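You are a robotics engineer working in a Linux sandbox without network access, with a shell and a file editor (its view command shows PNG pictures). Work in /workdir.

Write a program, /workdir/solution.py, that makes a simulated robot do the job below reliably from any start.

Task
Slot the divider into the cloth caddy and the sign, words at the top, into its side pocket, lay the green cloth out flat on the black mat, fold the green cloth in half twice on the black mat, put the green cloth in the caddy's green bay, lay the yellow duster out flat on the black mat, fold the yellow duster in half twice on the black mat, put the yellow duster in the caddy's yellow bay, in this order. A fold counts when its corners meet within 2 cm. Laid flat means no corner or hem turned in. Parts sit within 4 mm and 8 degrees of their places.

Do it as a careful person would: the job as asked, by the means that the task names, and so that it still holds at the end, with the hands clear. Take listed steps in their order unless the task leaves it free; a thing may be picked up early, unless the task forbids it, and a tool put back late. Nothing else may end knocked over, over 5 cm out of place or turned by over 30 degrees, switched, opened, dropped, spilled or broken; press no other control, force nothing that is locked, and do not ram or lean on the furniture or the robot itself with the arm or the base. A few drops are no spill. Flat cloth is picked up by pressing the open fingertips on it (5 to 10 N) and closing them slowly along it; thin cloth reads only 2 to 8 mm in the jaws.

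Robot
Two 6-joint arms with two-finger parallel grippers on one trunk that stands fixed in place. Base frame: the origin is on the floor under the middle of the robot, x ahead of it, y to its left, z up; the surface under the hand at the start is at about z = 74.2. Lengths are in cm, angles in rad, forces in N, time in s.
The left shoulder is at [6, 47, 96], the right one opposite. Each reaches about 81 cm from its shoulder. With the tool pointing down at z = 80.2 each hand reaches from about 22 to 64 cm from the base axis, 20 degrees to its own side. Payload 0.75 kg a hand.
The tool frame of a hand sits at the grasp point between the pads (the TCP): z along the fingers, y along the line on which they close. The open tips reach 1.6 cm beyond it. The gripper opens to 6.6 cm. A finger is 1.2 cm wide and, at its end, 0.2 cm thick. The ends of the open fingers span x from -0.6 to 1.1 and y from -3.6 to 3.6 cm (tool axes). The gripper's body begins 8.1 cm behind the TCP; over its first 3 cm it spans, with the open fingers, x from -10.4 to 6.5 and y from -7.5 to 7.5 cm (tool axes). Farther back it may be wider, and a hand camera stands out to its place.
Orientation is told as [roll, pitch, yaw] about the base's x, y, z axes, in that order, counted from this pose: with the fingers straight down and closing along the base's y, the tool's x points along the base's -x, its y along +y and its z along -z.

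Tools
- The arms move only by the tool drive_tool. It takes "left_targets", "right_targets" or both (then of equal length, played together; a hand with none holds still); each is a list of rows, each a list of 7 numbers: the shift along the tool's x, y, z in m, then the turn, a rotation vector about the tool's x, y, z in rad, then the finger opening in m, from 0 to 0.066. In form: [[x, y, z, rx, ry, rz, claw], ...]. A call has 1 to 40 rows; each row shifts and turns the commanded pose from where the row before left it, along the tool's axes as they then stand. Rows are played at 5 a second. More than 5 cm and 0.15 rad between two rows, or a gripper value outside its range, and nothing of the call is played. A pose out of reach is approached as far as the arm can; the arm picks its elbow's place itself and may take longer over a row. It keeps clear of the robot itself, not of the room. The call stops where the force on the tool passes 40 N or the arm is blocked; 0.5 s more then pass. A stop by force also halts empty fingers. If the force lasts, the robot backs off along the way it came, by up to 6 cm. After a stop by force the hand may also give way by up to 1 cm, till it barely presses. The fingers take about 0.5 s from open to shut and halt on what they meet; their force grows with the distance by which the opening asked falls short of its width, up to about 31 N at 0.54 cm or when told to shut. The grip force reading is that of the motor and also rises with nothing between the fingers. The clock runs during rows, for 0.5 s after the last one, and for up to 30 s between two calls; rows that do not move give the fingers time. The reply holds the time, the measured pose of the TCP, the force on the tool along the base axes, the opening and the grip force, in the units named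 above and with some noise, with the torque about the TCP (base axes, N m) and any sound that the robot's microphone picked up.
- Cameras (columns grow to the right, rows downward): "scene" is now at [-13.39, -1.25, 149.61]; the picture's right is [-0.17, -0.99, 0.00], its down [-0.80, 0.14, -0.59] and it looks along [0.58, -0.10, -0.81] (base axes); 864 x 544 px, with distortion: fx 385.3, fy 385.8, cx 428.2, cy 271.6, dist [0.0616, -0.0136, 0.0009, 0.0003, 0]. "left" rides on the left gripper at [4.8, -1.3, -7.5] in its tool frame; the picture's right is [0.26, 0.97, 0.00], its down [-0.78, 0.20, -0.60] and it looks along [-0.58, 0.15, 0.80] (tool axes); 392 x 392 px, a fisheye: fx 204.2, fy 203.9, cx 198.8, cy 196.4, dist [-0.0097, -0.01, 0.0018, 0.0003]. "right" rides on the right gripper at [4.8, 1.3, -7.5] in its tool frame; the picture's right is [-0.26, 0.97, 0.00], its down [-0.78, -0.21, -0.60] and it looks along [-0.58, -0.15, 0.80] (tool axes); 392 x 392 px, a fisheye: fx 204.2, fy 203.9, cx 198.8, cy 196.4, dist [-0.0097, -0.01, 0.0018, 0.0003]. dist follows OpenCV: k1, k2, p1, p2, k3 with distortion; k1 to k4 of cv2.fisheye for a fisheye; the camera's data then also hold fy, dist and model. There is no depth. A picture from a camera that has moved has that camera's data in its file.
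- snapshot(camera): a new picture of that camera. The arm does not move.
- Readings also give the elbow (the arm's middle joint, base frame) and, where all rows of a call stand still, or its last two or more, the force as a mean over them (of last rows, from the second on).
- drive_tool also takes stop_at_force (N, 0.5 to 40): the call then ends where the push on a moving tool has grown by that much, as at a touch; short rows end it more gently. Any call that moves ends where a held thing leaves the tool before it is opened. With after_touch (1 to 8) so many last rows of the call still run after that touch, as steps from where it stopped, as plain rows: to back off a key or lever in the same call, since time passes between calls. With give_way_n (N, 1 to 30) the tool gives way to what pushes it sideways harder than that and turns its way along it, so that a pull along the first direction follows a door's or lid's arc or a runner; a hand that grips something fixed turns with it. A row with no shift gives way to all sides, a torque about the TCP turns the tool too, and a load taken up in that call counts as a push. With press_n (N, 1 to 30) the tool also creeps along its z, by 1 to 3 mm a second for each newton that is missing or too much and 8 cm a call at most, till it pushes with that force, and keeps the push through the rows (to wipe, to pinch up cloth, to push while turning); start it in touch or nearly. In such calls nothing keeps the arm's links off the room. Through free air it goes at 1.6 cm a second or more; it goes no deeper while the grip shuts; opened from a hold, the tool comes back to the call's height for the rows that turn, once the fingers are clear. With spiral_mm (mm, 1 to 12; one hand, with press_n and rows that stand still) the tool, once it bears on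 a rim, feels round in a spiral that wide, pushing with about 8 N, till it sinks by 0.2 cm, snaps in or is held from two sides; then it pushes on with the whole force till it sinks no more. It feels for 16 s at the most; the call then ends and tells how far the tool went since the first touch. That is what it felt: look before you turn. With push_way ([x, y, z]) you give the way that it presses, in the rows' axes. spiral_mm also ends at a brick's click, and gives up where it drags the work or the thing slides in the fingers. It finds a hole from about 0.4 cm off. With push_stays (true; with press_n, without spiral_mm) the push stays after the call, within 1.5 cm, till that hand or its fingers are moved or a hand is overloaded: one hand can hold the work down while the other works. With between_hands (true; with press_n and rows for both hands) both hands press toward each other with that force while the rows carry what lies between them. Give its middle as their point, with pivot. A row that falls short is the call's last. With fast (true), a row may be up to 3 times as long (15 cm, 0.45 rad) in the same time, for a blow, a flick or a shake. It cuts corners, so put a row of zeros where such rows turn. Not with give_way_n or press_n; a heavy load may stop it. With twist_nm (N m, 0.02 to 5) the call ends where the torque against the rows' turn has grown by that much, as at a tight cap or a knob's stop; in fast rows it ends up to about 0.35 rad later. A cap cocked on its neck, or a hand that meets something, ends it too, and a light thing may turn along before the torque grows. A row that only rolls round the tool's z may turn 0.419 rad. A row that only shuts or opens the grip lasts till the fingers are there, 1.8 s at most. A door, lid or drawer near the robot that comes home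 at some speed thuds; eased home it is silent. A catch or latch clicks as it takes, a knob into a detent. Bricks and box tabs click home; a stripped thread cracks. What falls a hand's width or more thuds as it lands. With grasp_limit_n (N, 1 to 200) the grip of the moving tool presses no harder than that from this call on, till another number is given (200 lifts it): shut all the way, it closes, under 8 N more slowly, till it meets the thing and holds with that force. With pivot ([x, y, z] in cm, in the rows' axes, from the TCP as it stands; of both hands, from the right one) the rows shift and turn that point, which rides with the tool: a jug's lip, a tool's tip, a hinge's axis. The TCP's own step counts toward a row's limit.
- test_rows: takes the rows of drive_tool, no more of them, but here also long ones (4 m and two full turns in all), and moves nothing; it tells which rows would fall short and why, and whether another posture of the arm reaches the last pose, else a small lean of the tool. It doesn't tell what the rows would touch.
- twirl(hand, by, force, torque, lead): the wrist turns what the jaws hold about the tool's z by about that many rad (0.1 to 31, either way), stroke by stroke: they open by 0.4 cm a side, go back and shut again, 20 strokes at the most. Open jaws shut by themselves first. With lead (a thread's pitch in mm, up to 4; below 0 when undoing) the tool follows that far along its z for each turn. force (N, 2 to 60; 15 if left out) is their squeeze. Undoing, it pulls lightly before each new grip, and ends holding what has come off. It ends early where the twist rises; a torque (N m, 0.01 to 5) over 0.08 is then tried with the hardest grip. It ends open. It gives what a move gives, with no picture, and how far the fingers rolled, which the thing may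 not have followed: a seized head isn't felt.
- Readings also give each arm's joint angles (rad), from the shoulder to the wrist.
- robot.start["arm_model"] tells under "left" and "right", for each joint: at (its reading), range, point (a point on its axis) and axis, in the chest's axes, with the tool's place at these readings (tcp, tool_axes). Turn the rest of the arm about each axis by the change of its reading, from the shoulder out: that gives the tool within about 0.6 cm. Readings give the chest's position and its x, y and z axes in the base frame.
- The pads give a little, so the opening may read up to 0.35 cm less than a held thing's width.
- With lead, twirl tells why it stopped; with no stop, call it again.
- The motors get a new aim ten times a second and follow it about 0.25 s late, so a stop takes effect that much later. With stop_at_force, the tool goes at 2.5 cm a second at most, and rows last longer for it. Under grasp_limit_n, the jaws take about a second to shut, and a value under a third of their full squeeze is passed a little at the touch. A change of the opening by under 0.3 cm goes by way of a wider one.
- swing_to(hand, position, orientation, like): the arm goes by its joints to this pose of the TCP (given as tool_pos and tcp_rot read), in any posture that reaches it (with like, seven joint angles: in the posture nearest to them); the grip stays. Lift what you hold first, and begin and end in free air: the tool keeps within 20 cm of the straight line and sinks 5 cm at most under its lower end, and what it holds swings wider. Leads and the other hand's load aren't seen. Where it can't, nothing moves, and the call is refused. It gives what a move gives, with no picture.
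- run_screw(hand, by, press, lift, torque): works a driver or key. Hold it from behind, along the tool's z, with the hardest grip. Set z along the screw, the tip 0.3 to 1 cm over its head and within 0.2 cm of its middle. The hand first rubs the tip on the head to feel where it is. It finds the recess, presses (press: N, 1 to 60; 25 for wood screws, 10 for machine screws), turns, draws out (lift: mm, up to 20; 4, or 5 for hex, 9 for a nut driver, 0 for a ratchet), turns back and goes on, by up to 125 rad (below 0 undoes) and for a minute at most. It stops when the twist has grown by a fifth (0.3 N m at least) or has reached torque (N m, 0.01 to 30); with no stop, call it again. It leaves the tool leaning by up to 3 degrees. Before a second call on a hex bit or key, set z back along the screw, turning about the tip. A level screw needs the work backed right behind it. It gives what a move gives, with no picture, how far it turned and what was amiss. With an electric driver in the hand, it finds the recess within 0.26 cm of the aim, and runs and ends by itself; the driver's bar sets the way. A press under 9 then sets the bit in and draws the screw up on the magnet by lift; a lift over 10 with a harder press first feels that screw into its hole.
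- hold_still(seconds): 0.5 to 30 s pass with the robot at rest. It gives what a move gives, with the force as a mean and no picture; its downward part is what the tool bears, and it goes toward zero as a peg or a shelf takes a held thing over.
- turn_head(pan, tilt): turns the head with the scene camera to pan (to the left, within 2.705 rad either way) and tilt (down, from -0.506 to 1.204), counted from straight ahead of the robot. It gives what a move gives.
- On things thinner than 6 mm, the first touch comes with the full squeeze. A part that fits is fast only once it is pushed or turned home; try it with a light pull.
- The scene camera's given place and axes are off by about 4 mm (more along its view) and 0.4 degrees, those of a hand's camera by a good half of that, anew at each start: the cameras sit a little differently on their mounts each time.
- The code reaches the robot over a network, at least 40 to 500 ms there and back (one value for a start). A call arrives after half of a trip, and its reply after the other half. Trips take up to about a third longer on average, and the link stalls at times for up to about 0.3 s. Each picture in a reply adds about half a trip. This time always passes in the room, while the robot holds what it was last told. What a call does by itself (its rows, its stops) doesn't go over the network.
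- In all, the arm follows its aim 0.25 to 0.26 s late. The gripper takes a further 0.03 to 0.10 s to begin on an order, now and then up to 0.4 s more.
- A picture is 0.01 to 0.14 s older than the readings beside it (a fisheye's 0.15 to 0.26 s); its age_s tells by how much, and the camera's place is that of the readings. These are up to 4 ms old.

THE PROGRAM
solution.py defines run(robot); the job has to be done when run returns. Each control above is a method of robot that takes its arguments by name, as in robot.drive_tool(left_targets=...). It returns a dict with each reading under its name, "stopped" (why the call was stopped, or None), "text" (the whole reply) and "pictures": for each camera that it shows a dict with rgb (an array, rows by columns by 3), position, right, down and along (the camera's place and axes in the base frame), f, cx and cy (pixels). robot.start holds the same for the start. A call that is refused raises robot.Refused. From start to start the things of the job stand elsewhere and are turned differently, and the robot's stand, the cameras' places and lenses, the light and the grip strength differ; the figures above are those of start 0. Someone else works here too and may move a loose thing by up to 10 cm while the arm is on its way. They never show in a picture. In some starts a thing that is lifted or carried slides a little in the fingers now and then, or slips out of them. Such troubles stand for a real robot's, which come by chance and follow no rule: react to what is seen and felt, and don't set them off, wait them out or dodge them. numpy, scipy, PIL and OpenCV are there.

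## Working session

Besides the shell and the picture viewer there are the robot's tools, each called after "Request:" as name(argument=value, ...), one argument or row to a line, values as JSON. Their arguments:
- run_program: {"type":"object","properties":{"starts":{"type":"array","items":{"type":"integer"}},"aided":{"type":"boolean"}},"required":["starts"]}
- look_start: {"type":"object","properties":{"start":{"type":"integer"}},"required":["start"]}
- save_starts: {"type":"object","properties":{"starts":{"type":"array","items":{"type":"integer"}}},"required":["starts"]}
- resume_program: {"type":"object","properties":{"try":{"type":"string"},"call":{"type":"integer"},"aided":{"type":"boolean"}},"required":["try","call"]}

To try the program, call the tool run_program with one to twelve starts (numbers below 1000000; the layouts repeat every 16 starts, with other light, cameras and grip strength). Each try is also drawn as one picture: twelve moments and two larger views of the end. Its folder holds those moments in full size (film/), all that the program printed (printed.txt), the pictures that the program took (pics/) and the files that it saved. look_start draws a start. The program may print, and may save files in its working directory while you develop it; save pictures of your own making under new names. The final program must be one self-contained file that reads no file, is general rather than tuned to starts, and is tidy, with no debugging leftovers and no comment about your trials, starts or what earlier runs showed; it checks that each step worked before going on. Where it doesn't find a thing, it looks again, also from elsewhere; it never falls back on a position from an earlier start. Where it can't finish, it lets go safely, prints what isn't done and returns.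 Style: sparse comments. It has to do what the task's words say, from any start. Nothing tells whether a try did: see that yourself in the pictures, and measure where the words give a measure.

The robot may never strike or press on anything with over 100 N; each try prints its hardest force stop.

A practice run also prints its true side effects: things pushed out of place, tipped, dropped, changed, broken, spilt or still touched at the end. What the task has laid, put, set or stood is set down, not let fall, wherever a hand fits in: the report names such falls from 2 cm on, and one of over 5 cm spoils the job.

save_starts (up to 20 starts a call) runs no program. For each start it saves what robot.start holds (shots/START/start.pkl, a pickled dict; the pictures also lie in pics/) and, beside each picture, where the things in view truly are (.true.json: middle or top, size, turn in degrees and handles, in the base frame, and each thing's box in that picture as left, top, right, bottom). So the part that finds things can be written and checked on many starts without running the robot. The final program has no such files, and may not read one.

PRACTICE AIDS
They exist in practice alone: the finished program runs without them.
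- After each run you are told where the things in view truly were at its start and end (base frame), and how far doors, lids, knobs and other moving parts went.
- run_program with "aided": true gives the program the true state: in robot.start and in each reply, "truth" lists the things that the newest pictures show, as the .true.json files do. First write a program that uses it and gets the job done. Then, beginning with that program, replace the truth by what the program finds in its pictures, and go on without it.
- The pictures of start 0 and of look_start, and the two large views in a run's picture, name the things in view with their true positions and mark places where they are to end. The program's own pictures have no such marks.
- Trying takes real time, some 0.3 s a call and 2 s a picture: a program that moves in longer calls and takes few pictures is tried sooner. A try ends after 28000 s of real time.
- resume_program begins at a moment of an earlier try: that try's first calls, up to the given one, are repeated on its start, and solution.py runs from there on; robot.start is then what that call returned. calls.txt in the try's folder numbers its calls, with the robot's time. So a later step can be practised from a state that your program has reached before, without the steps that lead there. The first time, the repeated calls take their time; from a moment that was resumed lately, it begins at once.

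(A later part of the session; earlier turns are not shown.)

```bash
cd /workdir; cat src/i_fold.py; cat dev/dbg.py; cat dev/p_k.py
```

```text
class Folder:
    """Folds by pinching along the middle: the halves hang together and are drawn down onto the mat."""

    def __init__(self, spreader):
        self.spreader, self.hands, self.world, self.rig = spreader, spreader.hands, spreader.world, spreader.rig
        self.colour, self.side, self.thickness = spreader.colour, spreader.side, spreader.thickness

    @staticmethod
    def box(outline, side):
        """The outline's four corners, anticlockwise, beginning with the two that lie towards side."""
        points = cv2.boxPoints(cv2.minAreaRect(outline.points.astype(np.float32)))
        points = sorted(points, key=lambda p: wrap(angle_of(p - outline.centre) - angle_of(side) - np.pi / 2))
        corners = [outline.corner_near(p, 2.0) for p in points]
        return np.array([p if c is None else c.xy for p, c in zip(points, corners)])

    def release(self, arms, opening=2.4):
        """Opens the hands without moving the finger under the spine, and draws them back along the fingers."""
        paths = {}
        for arm in arms:
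            here = arm.goal
            opened = here.shifted(here.axes[:, 1] * np.sign(here.axes[2, 1]) * opening / 2, opening)
            paths[arm] = [opened, opened.shifted(-3 * here.axes[:, 2]), opened.shifted(-4 * here.axes[:, 2] + 3 * UP, opening + 1.5)]
        self.hands.held.clear()
        self.hands.insist(paths, 8, grip_speed=4, grasp_limit_n=200)

    def middle_pinches(self, corners, inset=2.2):
        near_right, far_right, far_left, near_left = corners
        # the half that ends on top comes out longer, and the other one is to show under it
        share = 0.5 - 2.7 * self.thickness / self.side
        left, right = near_left + share * (far_left - near_left), near_right + share * (far_right - near_right)
        along = unit(left - right)
        return self.hands.together(*(self.hands.ridge_pinches(arm, at(end - arm.side * inset * along, SURFACE), -arm.side * along, 16)
                                     for arm, end in zip(self.rig.arms, (left, right))))

    def fold_once(self, outline, pinches):
        hands, spreader, length = self.hands, self.spreader, self.side / 2 - 1.5
        span = norm(pinches[0].pose.tip - pinches[1].pose.tip) - 0.3
        hands.take(pinches, outline, self.colour, exact=True)
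        DBG_note(self, 'nip1')
        facings = hands.hang(np.array([spreader.near + 6, spreader.middle, SURFACE + length + 3]), span)
        way = hands.over_edge(length, spreader.near + length - 0.5, 1.3)
        middle = max(self.world.mat.pos[1] - 3.9, -4.0)
        pairs = [hands.pair(np.array([x, middle, z]), span, facings, cant=0.45 * cant) for x, z, cant in way]
        hands.both(pairs[:1], 12, rest=3)
        hands.both(pairs[1:], 10, rest=1)
        DBG_note(self, 'laid1')
        self.release(self.rig.arms)

    def cross_pinches(self, outline):
        """Two ridges across the halved cloth, so close together that the left hand leans over the right one's camera."""
        hands, corners = self.hands, self.box(outline, heading(0.0))
        hem, along = corners[2:].mean(0), unit(left_of(corners[3] - corners[2]))
        along *= np.sign(along[0])
        depth = np.median(outline.between_rims(hem, along), 0)
        line = hem - X.bias * self.thickness * left_of(along)
        near, far = (at(line + x * along, SURFACE + self.thickness) for x in (depth[0] + X.inset, depth[1] - X.far))
        pair = hands.together(hands.ridge_pinches(self.rig.left, near, along, 16, X.opening, (0.45, 0.55, 0.63), [0]),
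                              hands.ridge_pinches(self.rig.right, far, along, 16, X.opening, (0.15, 0.07, 0.0, -0.08, -0.16, -0.24), [0]), 2.5)
        if not pair:
            raise Mishap("the cloth is out of reach")
        return pair

    def fold_again(self, outline):
        hands, arms, length = self.hands, self.rig.arms, self.side / 2 - 1.5
        near, far = pinches = self.cross_pinches(outline)
        P('M   leans', [round(float(np.arcsin(p.pose.axes[0, 2])), 2) for p in pinches], *[np.round(p.pose.tip[:2], 1) for p in pinches])
        hands.hover({near.arm: near.pose.shifted(at(-2.9 * near.along, HOVER)), far.arm: far.pose.raised(HOVER)})
        hands.reach_for(pinches, outline, self.colour, True)
        DBG_rec(self, 'touch2')
        stopped = hands.nip(pinches, (X.force, X.farforce))
        DBG_rec(self, 'nip2')
        hands.held.update({p.arm: p for p in pinches})
        hands.check(stopped)
        start = level((near.pose.tip + far.pose.tip) / 2, near.pose.tip[2], angle_of(near.along))
        # any pull between the hands would draw the inner layer out of the fingers
        slack = max(norm(near.pose.tip - far.pose.tip) - hands.span(), 0) + X.slk
        holds = {p.arm: (start.inverse() @ p.pose).shifted([p.arm.side * slack / 2, 0, 0]) for p in pinches}

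        def carried(frames):
            return {arm: [(frame @ hold).opened(0.0) for frame in frames] for arm, hold in holds.items()}

        nearest = self.spreader.near + length + 0.5
        ends = np.arange(np.clip(self.world.bay(self.colour).pos[0] + 5, nearest, nearest + X.out), nearest - 1, -1.5)
        for end, cant, y in product(ends, (0.55, 0.45, 0.35, 0.25, 0.12), np.maximum((-4, -6, -2, 0), self.world.mat.pos[1] - 5.5)):
            frames = [Pose([x, y, z], turn([0, share * (cant if x > 35 else 0.45), 0]) @ turn(-UP * np.pi / 2))
                      for x, z, share in hands.over_edge(length, end, 1.3 + 2 * self.thickness)]
            if all(arm.reaches(*path[-2:], slack=0.3) and hands.room(arm, path[-1]) > 1 for arm, path in carried(frames).items()):
                break
        P('M   bar', end, cant, y)
        lifted = start.shifted([-2, -1, length + 3 - self.thickness])
        turning = [level(lifted.pos + share ** 2 * (frames[0].pos - lifted.pos), lifted.pos[2], start.yaw - share * (np.pi / 2 + start.yaw))
                   for share in (0.2, 0.4, 0.6, 0.8)]
        hands.carry(carried([start.raised(2.5), lifted]), 10, rest=1, grasp_limit_n=X.sq)
        self.rig.settle(*arms, within=0.4, angle=0.04, rounds=1)
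        DBG_rec(self, 'lift2')
        hands.carry(carried([*turning, frames[0]]), 12, rest=3)
        DBG_rec(self, 'hang2'); DBG_shot(self, near.arm, 'hang2')
        hands.carry(carried(frames[1:]), 10, rest=1)
        DBG_rec(self, 'laid2')
        self.release(arms)

    def take_spine(self, outline, arm):
        """One fingertip holds the first fold's edge down while the other slides in under both its halves."""
        hands, corners = self.hands, self.box(outline, heading(-np.pi / 2))
        middle, along = corners[:2].mean(0), unit(corners[1] - corners[0])
        inward, opening, cant = left_of(along), X.bite + 0.9, X.scoop * self.thickness
        tip = at(middle + inward * (X.bite - opening / 2 * np.cos(cant)), SURFACE + opening / 2 * np.sin(cant))
        _, pose = next(hands.fitting(arm, tip, angle_of(along), opening, cant), (0, None))
        if pose is None:
            raise Mishap("the cloth is out of reach")
        pinch = Pinch(arm, pose, middle, 12)
        hands.reach_for([pinch], outline, self.colour, False)
        DBG_shot(self, arm, 're1')
        stopped = hands.nip([pinch], X.scforce, {arm: at(-inward * np.cos(cant), np.sin(cant)) / 2})
        DBG_shot(self, arm, 're2'); DBG_rec(self, 'nip3')
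        hands.grasped([pinch], stopped)
        P('M   spine', arm.width)
        if arm.width < 2.1 * self.thickness - 0.03:
            hands.carry({arm: arm.goal.raised(-2.0)}, 6)
            self.release([arm])
            raise Mishap("only one half of the cloth was caught")

    def stow(self, outline):
        """Draws the cloth over the caddy's rim into its bay, so low that it stays flat."""
        hands, arm, height = self.hands, self.rig.right, 1.3 + 2 * self.thickness
        self.take_spine(outline, arm)
        bay = self.world.bay(self.colour)
        x, y, _ = bay.inverse() @ arm.goal.tip
        before = min(y - 3, 13.0)
        swerve = np.clip(np.arctan2(-1.2 * x, y - before), -0.6, 0.6)
        path = [arm.reaching(bay @ tip, bay.yaw + yaw, 0.1, cant, 0.0) for *tip, yaw, cant in (
            (0.8 * x, 0.8 * y + 0.2 * before, 0.6 * X.tow, 0.5 * swerve, 0.5), (-0.2 * x, before, X.tow, swerve, 0.5),
            (-0.15 * x, 7, X.tow, 0.3 * swerve, 0.5), (-0.05 * x, -0.5, max(6, X.tow - 5.5), 0, 0.5), (0, -4.5, 4, 0, 0.4), (0, -6.1, height, 0, 0.3))]
        P('M   stow', round(x, 1), round(y, 1), 'room', [round(hands.room(arm, p), 1) for p in path])
        hands.carry({arm: path[:3]}, 8)
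        DBG_note(self, 'hang3')
        hands.carry({arm: path[3:]}, 8, rest=1)
        DBG_note(self, 'laid3')
        self.release([arm])

    def neat(self, outline, folds):
        """Whether the outline is that of the cloth so often folded, with its corners together."""
        short, long = sorted(cv2.minAreaRect(outline.points.astype(np.float32))[1])
        half = self.side / 2
        P('   neat', folds, round(short, 2), round(long, 2), round(outline.area / short / long, 3))
        if folds == 1:
            return half - 1 < short < half + X.f1 and abs(long - self.side) < 1.5 and outline.area > 0.88 * short * long
        return half - 1 < short and long < half + X.f2 and outline.area > 0.85 * short * long

    def from_above(self, xy, z):
        """The cloth around xy as the right hand sees it, or None."""
        hands, arm = self.hands, self.rig.right
        turns = (hand_axes(arm.bearing(xy), lean) for lean in np.arange(-0.15, 0.8, 0.1))
        poses = [Pose(at(xy, z) - axes @ [2.3, 1.3, 20.5], axes, OPEN) for axes in turns]
        hands.hover({arm: next(filter(arm.reaches, poses), poses[-1])})
        view, plan = self.world.close_up(arm, learn=False), Plan(xy - 19, xy + 19, 0.25)
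        found = blobs(morph(hands.seen(view, self.colour, plan, z) > 0.45, cv2.MORPH_CLOSE, 1), 700)
        outline = Outline(plan, ndi.binary_fill_holes(found[0]), z) if found else None
        DBG_above(self, view, plan, z, outline)
        return outline

    def stowed(self):
        bay = self.world.bay(self.colour)
        outline = self.from_above(bay.pos[:2], bay.pos[2] + 3 * self.thickness)
        measure(self, 'stow', outline)
        return outline is not None and self.neat(outline, 2) and np.abs(bay.inverse() @ at(outline.points, 0.0))[:, :2].max() < BAY_SIZE / 2 + 0.6

    def work(self):
        """Lays the cloth out, folds it twice and stows it; each step is checked, and a poor one is made again."""
        hands, spreader, folds, retries = self.hands, self.spreader, 0, 0
        for _ in range(X.looks):
            try:
                outline = hands.look(self.colour, 0.15 + folds * self.thickness)
                if ROBOT[0].time > X.until: raise Trouble('time')
                if folds:
                    measure(self, 'f%d' % folds, outline)
                if folds == 2 and not self.neat(outline, 2):
                    folds, retries = 1, retries + 1
                if folds and (retries > 2 or not self.neat(outline, folds) or not self.world.on_mat(outline, 0.5)):
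                    P('M   AGAIN')
                    folds = retries = 0
                if folds == 0:
                    corners = spreader.work_on(outline)
                    pinches = corners is not None and self.middle_pinches(corners)
                    if pinches:
                        folds, spreader.smoothed = 1, 0
                        self.fold_once(outline, pinches)
                    elif corners is not None:
                        spreader.open_further(outline)
                elif folds == 1:
                    folds = 2
                    self.fold_again(outline)
                else:
                    retries += 1
                    measure(self, 'f2h', self.from_above(outline.centre, SURFACE + 3 * self.thickness))
                    self.stow(outline)
                    if self.stowed() or X.once:
                        return
                    folds = 0
            except Mishap as mishap:
                P('M   mishap', ROBOT[0].n, str(mishap)[:60])
                hands.recover() if folds else spreader.carry_on()
        raise Trouble("it is not folded and in its bay")


import pickle, time, os, json
np.set_printoptions(precision=2, suppress=True, linewidth=170, legacy='1.25')
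def P(*a):
    with open('log.txt','a') as f: print(*a, file=f)
class _Counting:
    def __init__(self,robot): self._r=robot; self.n=0; self.truth={}; self.start=robot.start; self.Refused=robot.Refused; self.time=robot.start.get('time',0)
    def __getattr__(self,name):
        f=getattr(self._r,name)
        def g(**k):
            self.n+=1
            r=f(**k)
            self.time=r.get('time',self.time)
            for t in r.get('truth') or []: self.truth[t['name']]=t
            return r
        return g
ROBOT=[None]; VERBOSE=False
def guarded(fn):
    def run(robot):
        import traceback
        ROBOT[0]=_Counting(robot)
        try: fn(ROBOT[0])
        except Exception: P(traceback.format_exc()); print('CRASH')
    return run
class _Pk(pickle.Pickler):
    def persistent_id(self,o):
        if isinstance(o,type) and globals().get(o.__name__) is o: return 'C'+o.__name__
        if o is ROBOT[0]: return 'R'
class _Un(pickle.Unpickler):
    def persistent_load(self,p): return ROBOT[0] if p=='R' else globals()[p[1:]]
def checkpoint(w,tag=''):
    n=ROBOT[0].n
    w.rig.reply={k:v for k,v in w.rig.reply.items() if k!='pictures'}
    with open(f'ck{n}.pkl','wb') as f: _Pk(f).dump((w,n,ROBOT[0].truth))
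    if tag: P('CHECKPOINT',n,tag,'t',ROBOT[0].time)
def restore():
    run,n=open('/workdir/dev/resume.txt').read().split()
    w,n,ROBOT[0].truth=_Un(open(f'/workdir/runs/{run}/ck{n}.pkl','rb')).load()
    ROBOT[0].n=n
    return w
def T(name):
    t=ROBOT[0].truth.get({GREEN:'green cloth',YELLOW:'yellow duster'}.get(name,name))
    return t
def corners(name):
    t=T(name); return None if t is None else np.array(t['own_corners'])
_cu=World.close_up
def close_up(self,arm,*a,**k):
    v=_cu(self,arm,*a,**k); VERBOSE and P('   close_up',ROBOT[0].n,arm.name,v.fitted,v.surprise[:3],np.degrees(v.surprise[3:])); return v
World.close_up=close_up
_k=[0]
def save(name,im):
    _k[0]+=1; cv2.imwrite(f'd{ROBOT[0].n:03d}_{_k[0]:02d}_{name}.png',np.ascontiguousarray(im[:,:,::-1]))
def dots(im,px,c=(255,0,255),r=1):
    for q in np.reshape(px,(-1,2)):
        if abs(q).max()<5000: cv2.circle(im,(int(round(q[0])),int(round(q[1]))),r,c,-1)
    return im
_play=Rig.play
def play(self,paths,*a,**k):
    r=_play(self,paths,*a,**k)
    x=[l for l in self.reply['text'].split('\n') if not l.startswith(('left_','right_','chest','head','time','stops so')) and 'joints allow' not in l and "row's line" not in l]
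    if x: P('   !',ROBOT[0].n,self.reply['time'],x)
    return r
Rig.play=play
if 'Fitter' in globals():
    _ih=Fitter.in_hand
    def in_hand(self,arm,plate,held):
        h,v=_ih(self,arm,plate,held)
        if h is not None:
            P('   in_hand',h.pos,held.twist_to(h)*[1,1,1,57,57,57],arm.width)
            pose=v.tool@h; save('held',dots(v.rgb.copy(),v.project(pose@plate.edges(pose,v.pos).points)))
        else: P('   LOST',arm.width)
        return h,v
    Fitter.in_hand=in_hand
WALL=time.time()
_ov=World.overview
def overview(self):
    self.last=_ov(self); return self.last
World.overview=overview
def my_corners(w,c):
    t=T(c); m=T('black mat')
    if t is None or m is None: return None
    return np.array(t['own_corners'])+at(w.mat.pos[:2]-np.array(m['top'])[:2],0.0)
def DBG_look(h,colour,o,tag='look'):
    w=h.world; v=w.last; t=T(colour)
    P('LOOK',ROBOT[0].n,'t',ROBOT[0].time,'wall',round(time.time()-WALL),'held',[a.name for a in h.held],'area',o and round(o.area/28**2,2),t and (t['lies_open'],t['own_corners']))
    if o is None: return
    P('    ',[(tuple(np.round(q.xy,1).tolist()),round(np.degrees(q.angle)),round(q.quality,2)) for q in o.corners])
    sub=Plan(o.centre-23,o.centre+23,46/320); im=sample(v.rgb,v.project(at(sub.xy,SURFACE))).copy()
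    for q in o.corners: cv2.circle(im,tuple(int(x) for x in sub.cell(q.xy)[::-1]),int(3+6*q.quality),(255,0,0),1)
    c=my_corners(w,colour)
    if c is not None: dots(im,sub.cell(c)[:,::-1],r=2)
    save(tag,im[::-1,::-1]); keep(v,c,colour,tag)
    w.last=None; checkpoint(TOP[0])
TOP=[None]
def keep(v,c,colour,tag):
    with open(f'h{ROBOT[0].n:03d}_{tag}.pkl','wb') as f: pickle.dump(({k:x for k,x in v.__dict__.items() if k!='tool'},c,colour),f)
def DBG_aim(view,point,o,shift):
    im=view.rgb.copy(); dots(im,view.project(at(o.points[::2]+shift,o.z)),r=0)
    dots(im,view.project(at(point+shift,SURFACE)),(255,0,0),3)
    save('aim',im[:320,36:356])
def DBG_shot(f,arm,tag):
    v=f.world.view(arm.name); save(tag,v.rgb[:320,36:356][::-1,::-1]); keep(v,my_corners(f.world,f.colour),f.colour,tag+arm.name)
def record(f,tag,**k):
    c=my_corners(f.world,f.colour)
    d=dict(tag=tag,n=ROBOT[0].n,t=ROBOT[0].time,colour='gy'[f.colour==YELLOW],c=None if c is None else np.round(c,2).tolist(),X={k:getattr(X,k) for k in VARY},tips=[np.round(a.pose.tip,2).tolist() for a in f.rig.arms],w=[a.width for a in f.rig.arms],**k)
    with open('rec.jsonl','a') as g: print(json.dumps(d),file=g)
def DBG_note(f,tag):
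    w=f.world; v=w.overview(); c=my_corners(w,f.colour); w.last=None
    im=v.rgb.copy()
    if c is not None: dots(im,v.project(c))
    save(tag,im[130:450,290:610]); record(f,tag)
def DBG_hand(sp,arm,tag):
    v=sp.world.close_up(arm,learn=False); keep(v,my_corners(sp.world,sp.colour),sp.colour,tag+arm.name)
    save(tag,v.rgb[:320,36:356][::-1,::-1])
START=int(re.findall(r'start(\d+)',os.getcwd()+'start0')[0])
def DBG_rec(f,tag):
    f.world.overview(); f.world.last=None; record(f,tag)
class X: force=24; opening=6.4; inset=1.5; far=2.0; slk=0.6; sq=200; farforce=24; out=0; scoop=0.9; scforce=5; tow=7.5; scant=0.08; until=9999; once=0; bite=3.2; twice=0; slack=0.4; bias=2.1; limit=0; rows=0; iron=11; short=1.0; smooth=1; accept=2.2; f1=2.2; f2=3.0; looks=14
Pose.push=0.0; VARY={}
def variant():
    q=open('/workdir/dev/queue.txt').read().split('\n'); open('/workdir/dev/queue.txt','w').write('\n'.join(q[1:]))
    open('/workdir/dev/resume.txt','w').write(' '.join(q[0].split()[:2]))
    for kv in q[0].split()[2:]: k,v=kv.split('='); setattr(X,k,eval(v))
    P('M VARIANT',q[0])
def measure(f,tag,o=None):
    c=my_corners(f.world,f.colour); t=T(f.colour)
    if c is None: return
    box=None if o is None else np.round(sorted(cv2.minAreaRect(o.points.astype(np.float32))[1]),1)
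    if tag[:4]=='flat': r='open %.2f sides %s z %s'%(t['lies_open'],np.round([norm(c[k]-c[k-1]) for k in range(4)],1),np.round(c[:,2]-74.2,1))
    elif tag=='f1':
        pairs=min((((0,1),(2,3)),((0,3),(1,2))),key=lambda p:sum(norm(c[a]-c[b]) for a,b in p))
        pairs=sorted([sorted([c[a],c[b]],key=lambda q:q[2]) for a,b in pairs],key=lambda p:-p[0][1])
        r='WORST %.1f '%max(norm(a-b) for a,b in pairs)+' '.join(str(np.round(b-a,1)) for a,b in pairs)
    else:
        d=c[np.argsort(c[:,2])]
        r='XY %.1f 3d %.1f '%(max(norm((a-b)[:2]) for a in c for b in c),max(norm(a-b) for a in c for b in c))+' '.join(str(np.round(q-d[0],1)) for q in d[1:])
    ref=f.world.mat.pos if tag!='stow' else f.world.bay(f.colour).pos
    P('M','gy'[f.colour==YELLOW],tag,ROBOT[0].n,'t%d'%ROBOT[0].time,r,'box',box,'at',np.round((c.mean(0)-ref)[:2],1))
    record(f,tag,box=None if box is None else box.tolist())
def DBG_above(f,v,plan,z,o):
    c=my_corners(f.world,f.colour); keep(v,c,f.colour,'above')
    sub=Plan(plan.low+6,plan.low+32,26/320); im=sample(v.rgb,v.project(at(sub.xy,z))).copy()
    if o is not None: dots(im,sub.cell(o.points[::2])[:,::-1],(255,0,0),0)
    if c is not None: dots(im,sub.cell(v.on_plane(v.project(c),z))[:,::-1],r=2)
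    save('above',im[::-1,::-1])
def cloth(h,colour):
    f=TOP[0]=Folder(Spreader(h,colour,28.0,0.3 if colour==GREEN else 0.15))
    f.work(); P('M DONE',ROBOT[0].time)
VARY.update(inset=(1.2,2.0),farforce=(15,24),force=(19,24),tow=(7.5,11,14.5),smooth=(0,1))
@guarded
def run(robot):
    rig=Rig(robot); w=World(rig); rig.park(); w.survey(); w.calibrate(); f=Fitter(w); f.place(f.divider); f.place(f.sign)
    h=Hands(w); X.until=1180; X.once=1; X.f2=5; X.looks=30
    for k in range(9):
        n=START//2*5+k
        X.inset=VARY['inset'][n%2]; X.farforce=VARY['farforce'][n//2%2]; X.force=VARY['force'][(n//4+n)%2]; X.tow=VARY['tow'][n%3]; X.smooth=(n//2+n//4)%2
        P('M CYCLE',k,{k:getattr(X,k) for k in VARY})
        cloth(h,(GREEN,YELLOW)[START%2])
```

```bash
cd /workdir; cat src/d_world.py src/f_outline.py
```

```text
MAT_SIZE = (39.0, 37.0)
TRAY_SIZE = (37.64, 18.64, 4.0)
TRAY_FLOOR = 0.2
BAY_SIZE = 17.4
BAY_OFFSET = {GREEN: -9.6, YELLOW: 9.62}
LABEL_SIZE = (3.96, 10.97)
POCKET, POCKET_SIZE = np.array([0, -10.31, 1.4]), (5.76, 2.0, 2.8)
FINGER = ((1.9, -0.9, 0.9, 0.5), (-2.5, -1.3, 1.5, 2.6), (-3.5, -1.5, 2.3, 4.5), (-6, -2.2, 2.3, 5), (-9, -2.5, 2.0, 5))


class Trouble(Exception):
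    pass


def blobs(mask, least):
    """Connected regions of at least so many pixels, largest first."""
    count, labels, stats, _ = cv2.connectedComponentsWithStats(mask.astype(np.uint8), connectivity=4)
    order = 1 + np.argsort(-stats[1:, cv2.CC_STAT_AREA])
    return [labels == k for k in order[:12] if stats[k, cv2.CC_STAT_AREA] >= least]


def disc(radius):
    return cv2.getStructuringElement(cv2.MORPH_ELLIPSE, (2 * int(radius) + 1,) * 2)


def morph(mask, operation, radius):
    return cv2.morphologyEx(mask.astype(np.uint8), operation, disc(radius)) > 0


def finger_mask(view, tool, width):
    mask = np.zeros(view.rgb.shape[:2], np.uint8)
    for side in (-1, 1):
        rings = np.array([[[x, side * (width / 2 + y), z] for x, y in ((x0, -0.15), (x1, -0.15), (x1, y1), (x0, y1))]
                          for z, x0, x1, y1 in FINGER])
        for a, b in zip(rings, rings[1:]):
            for t in np.arange(4) / 4:
                corners = np.vstack([a + (b - a) * t, a + (b - a) * (t + 0.25)])
                cv2.fillConvexPoly(mask, cv2.convexHull(view.project(tool @ corners).astype(np.int32)), 1)
    rows, columns = np.indices(mask.shape)
    return (mask > 0) | (np.hypot(columns - view.centre[0], rows - view.centre[1]) > view.focal[0]) | (
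        rows > view.centre[1] + 0.75 * view.focal[1])


class Plan:
    """A top-down grid over the table."""

    def __init__(self, low, high, step):
        self.low, self.step = np.array(low, float), step
        self.xy = np.stack(np.meshgrid(*(np.arange(a, b, step) for a, b in zip(low, high)), indexing="ij"), -1)

    def classes(self, view, z):
        pixels = view.project(at(self.xy, z)).astype(np.float32)
        return cv2.remap(view.classes, pixels, None, cv2.INTER_NEAREST, borderMode=cv2.BORDER_CONSTANT)

    def cell(self, xy):
        return (np.asarray(xy)[..., :2] - self.low) / self.step

    def value(self, grid, xy, outside=0.0):
        return sample(grid.astype(np.float32), self.cell(xy)[..., ::-1], outside)

    def fill(self, polygon):
        mask = np.zeros(self.xy.shape[:2], np.uint8)
        cv2.fillPoly(mask, [np.round(self.cell(polygon)[:, ::-1] * 8).astype(np.int32)], 1, shift=3)
        return mask > 0

    def distance(self, mask):
        return cv2.distanceTransform((~mask).astype(np.uint8), cv2.DIST_L2, 5) * self.step


def rectangle(pose, size, margin=0.0):
    return (pose @ at(np.array([[-1, -1], [1, -1], [1, 1], [-1, 1]]) * (np.array(size[:2]) / 2 + margin), 0.0))[:, :2]


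def box_distance(points, pose, size):
    beyond = np.abs(pose.inverse() @ points) - np.asarray(size) / 2
    return float((np.linalg.norm(np.maximum(beyond, 0), axis=-1) + np.minimum(beyond.max(-1), 0)).min())


def planar(pose, x):
    return pose.twisted(np.r_[x[0], x[1], 0, 0, 0, x[2]])


def mat_edges():
    return Edges.rectangle(np.zeros(3), MAT_SIZE, DARK, TABLE, 0.7)


def caddy_edges(eye):
    labels = [Edges.rectangle([x, 0, 0.26], LABEL_SIZE, colour, WHITE, 0.5) for colour, x in BAY_OFFSET.items()]
    return Edges(Edges.silhouette(np.array([0, 0, 1.82]), TRAY_SIZE, eye, WHITE, TABLE | DARK, 0.6, foot=0.05),
                 Edges.silhouette(POCKET, POCKET_SIZE, eye, WHITE, TABLE, 0.4, foot=0.05), *labels)


class World:
    """Cameras and the things that stay: table, mat and caddy."""

    def __init__(self, rig):
        self.rig, self.robot = rig, rig.robot
        self.plan = Plan((12, -85), (92, 85), 0.25)
        self.balance = {}
        self.head_error = np.zeros(6)
        self.mat = self.caddy = self.table = self.edge = self.gaze = None
        self.fitted = []

    def view(self, camera):
        view = View(self.robot.snapshot(camera=camera)["pictures"][camera])
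        colour = table_colour(view.rgb)
        self.balance[camera] = self.balance.get(camera, TABLE_COLOUR) if colour is None else colour
        view.balance = self.balance[camera]
        view.classes = classify(view.rgb, view.balance)
        return view

    def overview(self):
        view = self.view("scene")
        view.pos, view.axes = view.pos + self.head_error[:3], turn(self.head_error[3:]) @ view.axes
        return view

    def landmarks(self, eye):
        parts = [(mat_edges(), self.mat), (caddy_edges(self.caddy.inverse() @ eye), self.caddy)]
        parts += [(plate.edges(self.caddy @ plate.seat, eye, 0.6), self.caddy @ plate.seat) for plate in self.fitted[:1]]
        return Edges(*(edges.moved(pose.pos, pose.axes) for edges, pose in parts))

    def caddy_gap(self, points):
        """Clearance of points from the caddy's walls and its pocket."""
        x, y, z = TRAY_SIZE
        walls = [((0, k * (y / 2 - 0.3)), (x, 0.6, z)) for k in (-1, 1)] + [((k * (x / 2 - 0.3), 0), (0.6, y, z)) for k in (-1, 1)]
        gaps = [box_distance(points, self.caddy @ level(xy, 1.8, 0.0), size) for xy, size in walls]
        return min(gaps + [box_distance(points, self.caddy @ Pose(POCKET), POCKET_SIZE)])

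    def bay(self, colour):
        return self.caddy @ Pose([BAY_OFFSET[colour], 0, TRAY_FLOOR])

    def on_mat(self, outline, margin=0.0):
        return (np.abs(self.mat.inverse() @ at(outline.points, SURFACE))[:, :2] < np.array(MAT_SIZE) / 2 + margin).all()

    def glance(self, pan, tilt):
        self.rig.note(self.robot.turn_head(pan=self.gaze[0] + pan, tilt=min(self.gaze[1] + tilt, 1.2)))

    def survey(self):
        for self.gaze in ((0.0, 0.9), (0.0, 1.05), (0.3, 0.85), (-0.3, 0.85)):
            self.glance(0.0, 0.0)
            if self.find_fixtures(self.view("scene")):
                return
        raise Trouble("the mat and the caddy were not found")

    def find_fixtures(self, view):
        plan = self.plan
        classes = plan.classes(view, SURFACE)
        blue = blobs(morph(classes == TABLE, cv2.MORPH_OPEN, 2), 1500)
        if not blue:
            return False
        top = cv2.boxPoints(cv2.minAreaRect(plan.xy[np.any(blue, 0)].astype(np.float32)))
        self.table = plan.fill(top)
        self.edge = plan.xy[self.table & (np.abs(plan.xy[..., 1]) < 15), 0].min()
        dark = blobs(morph(morph(self.table & (classes == DARK), cv2.MORPH_CLOSE, 2), cv2.MORPH_OPEN, 4), 9000)
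        caddy = self.spot_caddy(view)
        if not dark or caddy is None:
            return False
        centre, _, degrees = cv2.minAreaRect(plan.xy[dark[0]].astype(np.float32))
        mat = level(centre, SURFACE, caddy.yaw + wrap(np.radians(degrees) - caddy.yaw, np.pi / 2))
        x, fitted, _ = fit_edges(view, lambda x: mat_edges(), lambda x: lambda p: view.project(planar(mat, x) @ p),
                                 np.zeros(3), [1, 1, 0.05], (8, 4, 2))
        mat, own = planar(mat, x), (mat_edges(), caddy_edges(caddy.inverse() @ view.pos))

        def projector(x):
            # the caddy's points are told from the mat's by their height
            return lambda p: view.project(np.where(p[:, 2:] < -50, planar(mat, x[6:9]) @ (p + 100 * UP), planar(caddy, x[9:]) @ p),
                                          view.pos + x[:3], turn(x[3:6]) @ view.axes)

        both = Edges(own[0].moved(-100 * UP, np.eye(3)), own[1])
        x, fitted, _ = fit_edges(view, lambda x: both, projector, np.zeros(12),
                                 np.r_[[0.8] * 3, [0.012] * 3, [3, 3, 0.1] * 2], (4, 3, 2, 2))
        self.head_error, self.mat, self.caddy = x[:6], planar(mat, x[6:9]), planar(caddy, x[9:])
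        return fitted > 0.5 * len(both.points)

    def spot_caddy(self, view):
        plan = self.plan
        white = blobs(morph(self.table & (plan.classes(view, SURFACE + 2) == WHITE), cv2.MORPH_OPEN, 1), 3000)
        classes = plan.classes(view, SURFACE + TRAY_FLOOR)
        for region in white:
            inside = plan.fill(cv2.convexHull(plan.xy[region].astype(np.float32))[:, 0])
            labels = [blobs(inside & (classes == colour), 200) for colour in (GREEN, YELLOW)]
            if all(labels):
                green, yellow = (plan.xy[found[0]].mean(0) for found in labels)
                return level((green + yellow) / 2, SURFACE, angle_of(yellow - green))
        return None

    def track_caddy(self, view):
        """Follows the caddy in an overview, in case it was moved."""
        edges = caddy_edges(self.caddy.inverse() @ view.pos)
        best = None
        for guess in (self.caddy, self.spot_caddy(view)):
            if guess is not None:
                x, fitted, _ = fit_edges(view, lambda x: edges, lambda x: lambda p: view.project(planar(guess, x) @ p),
                                         np.zeros(3), [2, 2, 0.1], (8, 4, 2, 2))
                if best is None or fitted > best[0] + 10:
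                    best = fitted, planar(guess, x)
        change = self.caddy.twist_to(best[1])
        if best[0] > 70 and (norm(change[:3]) > 0.25 or abs(change[5]) > 0.012):
            self.caddy = best[1]

    def close_up(self, arm, rough=False, learn=True):
        """A picture from a hand, placed by the mat and the caddy where they show."""
        view = self.view(arm.name)
        view.unmasked = view.classes.copy()
        view.classes[finger_mask(view, arm.read, arm.width)] = 0
        mount = arm.read.inverse() @ Pose(view.pos, view.axes)
        basis = arm.error_basis(arm.read)
        expected = basis @ arm.offsets

        def camera(x):
            return arm.read.twisted(x) @ mount

        def projector(x):
            lens = camera(x)
            return lambda p: view.project(p, lens.pos, lens.axes)

        edges = self.landmarks(camera(expected).pos)
        spread, reaches = ([1.5] * 3 + [0.12] * 3, (32, 20, 12, 6, 3, 2, 2)) if rough else ([1.0] * 3 + [0.04] * 3, (9, 5, 3, 2, 2))
        x, view.fitted, covariance = fit_edges(view, lambda x: edges, projector, expected, spread, reaches)
        view.surprise = x - expected
        plausible = rough or (norm(view.surprise[:3]) < 1.0 and norm(view.surprise[3:]) < 0.05)
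        if view.fitted < (90 if rough else 40) or not plausible:
            x, view.fitted = expected, 0
        elif learn and view.fitted >= 90:
            arm.learn(x, covariance / 12)
        lens = camera(x)
        view.pos, view.axes = lens.pos, lens.axes
        view.tool = arm.pose.twisted(x - basis @ arm.offsets)
        return view

    def calibrate(self):
        rig, mat = self.rig, self.mat.pos
        for arm in rig.arms:
            inward = -arm.side * np.pi / 2
            stations = [(mat[0] - 12, 12, 21, 0.6, 0.15), (mat[0] - 12, 13, 14, 1.0, 0.0), (mat[0] + 4, 19, 15, 0.9, 0.3),
                        (mat[0] - 9, 6, 15, 0.55, 0.4), (mat[0] - 10, 16, 16, 0.15, 0.0)]
            seen = 0
            for x, aside, height, facing, lean in stations:
                pose = Pose([x, mat[1] + arm.side * aside, SURFACE + height], hand_axes(facing * inward, lean), OPEN)
                while not arm.reaches(pose, slack=0.5):
                    pose = pose.shifted(unit(at(arm.shoulder - pose.pos, 0.0)))
                rig.move({arm: pose}, rest=1)
                seen += self.close_up(arm, rough=seen < 3).fitted > 0
            rig.park(arm)
            if seen < 2:
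                raise Trouble(f"the {arm.name} hand's camera did not find the mat")


class Corner:
    """A convex point of an outline, with the directions of the edges that leave it."""

    def __init__(self, outline, index):
        self.index = index
        lines, bend = [], 0.0
        for way in (1, -1):
            points = outline.stretch(index + 3 * way, index + 15 * way)
            middle = points.mean(0)
            _, spread, axes = np.linalg.svd(points - middle)
            lines.append((middle, axes[0] * np.sign(axes[0] @ (points[-1] - points[0]))))
            bend += spread[1] / np.sqrt(len(points))
        (a, self.ahead), (b, self.behind) = lines
        self.angle = float(np.arccos(np.clip(self.ahead @ self.behind, -1, 1)))
        self.xy = outline.points[index]
        meet = a + self.ahead * np.linalg.lstsq(np.c_[self.ahead, -self.behind], b - a, rcond=None)[0][0]
        blunt = norm(meet - self.xy)
        if blunt < 0.8:
            self.xy = meet
        self.inward = unit(self.ahead + self.behind)
        self.quality = float(np.exp(-((self.angle - np.pi / 2) / 0.4) ** 2 - (blunt / 0.9) ** 2 - (bend / 0.25) ** 2))
        self.sharpness = float(np.clip((2.2 - outline.wedge(index)) / 0.8, 0, 1))


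class Outline:
    """A cloth seen from above; its points run anticlockwise, a grid step apart."""

    def __init__(self, plan, mask, z):
        self.plan, self.mask, self.z = plan, mask, z
        self.area = mask.sum() * plan.step ** 2
        self.centre = plan.xy[mask].mean(0)
        self.field = plan.distance(~mask) - plan.distance(mask)
        rim = max(cv2.findContours(mask.astype(np.uint8), cv2.RETR_EXTERNAL, cv2.CHAIN_APPROX_NONE)[0], key=len)
        points = ndi.gaussian_filter1d(plan.low + rim[:, 0, ::-1] * plan.step, 1.0, axis=0, mode="wrap")
        if cv2.contourArea(points.astype(np.float32), True) < 0:
            points = points[::-1]
        points = np.vstack([points, points[:1]])
        way = np.r_[0, np.cumsum(np.linalg.norm(np.diff(points, axis=0), axis=1))]
        self.points = np.stack([np.interp(np.arange(0, way[-1], plan.step), way, p) for p in points.T], 1)
        into, onward = self.points - np.roll(self.points, 8, 0), np.roll(self.points, -8, 0) - self.points
        turning = wrap(np.arctan2(onward[:, 1], onward[:, 0]) - np.arctan2(into[:, 1], into[:, 0]))
        peaks = (turning == ndi.maximum_filter1d(turning, 15, mode="wrap")) & (turning > 0.45)
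        self.corners = [Corner(self, int(k)) for k in np.flatnonzero(peaks)]

    def stretch(self, first, last):
        way = 1 if last >= first else -1
        return self.points[np.arange(first, last + way, way) % len(self.points)]

    def wedge(self, index):
        a, tip, b = self.points[(index + np.array([-8, 0, 8])) % len(self.points)]
        return float(np.arccos(np.clip(unit(a - tip) @ unit(b - tip), -1, 1)))

    def corner_near(self, xy, within=3.0):
        near = [c for c in self.corners if norm(c.xy - xy) < within]
        return min(near, key=lambda c: norm(c.xy - xy) - 2 * c.sharpness, default=None)

    def between(self, a, b):
        return self.stretch(a.index, a.index + (b.index - a.index) % len(self.points))

    def inside(self, xy):
        """Distance from the rim, negative outside."""
        return self.plan.value(self.field, xy, -9.0)

    def between_rims(self, xy, way):
        """How far along way from xy the cloth begins and ends, on a few lines side by side."""
        steps = np.arange(-30, 30, 0.1)
        lines = (self.inside(xy + aside * left_of(way) + np.outer(steps, way)).ravel() > 0 for aside in np.arange(-3, 3.1, 1.0))
        return np.array([steps[line][[0, -1]] for line in lines if line.any()])

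    def rim(self, xy, inward):
        """Where a line coming inward past xy first meets the cloth."""
        line = xy + np.outer(np.arange(-3.5, 4, 0.1), inward)
        depth = self.inside(line)
        enters = np.flatnonzero((depth[:-1] <= 0) & (depth[1:] > 0))
        return line[enters[0]] + 0.05 * inward if len(enters) else None


def cloth_share(view, colour):
    """For each pixel, how much of it the cloth covers; NaN where the fingers hide the view."""
    rgb = view.rgb.astype(np.float32) * (TABLE_COLOUR / view.balance).astype(np.float32)
    rough = view.classes == colour
    core, rest = morph(rough, cv2.MORPH_ERODE, 1), ~morph(rough, cv2.MORPH_DILATE, 1) & (view.classes > 0)

    def nearby(where):
        weight = cv2.GaussianBlur(where.astype(np.float32), (0, 0), 1.5)[..., None]
        return cv2.GaussianBlur(rgb * where[..., None], (0, 0), 1.5) / np.maximum(weight, 1e-4), weight[..., 0] > 0.01

    (cloth, has_cloth), (ground, has_ground) = nearby(core), nearby(rest)
    share = ((rgb - ground) * (cloth - ground)).sum(-1) / np.maximum(((cloth - ground) ** 2).sum(-1), 1)
    share = np.where(has_cloth & has_ground & ~core & ~rest, np.clip(share, 0, 1), rough)
    return np.where(view.classes > 0, share, np.nan).astype(np.float32)
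```

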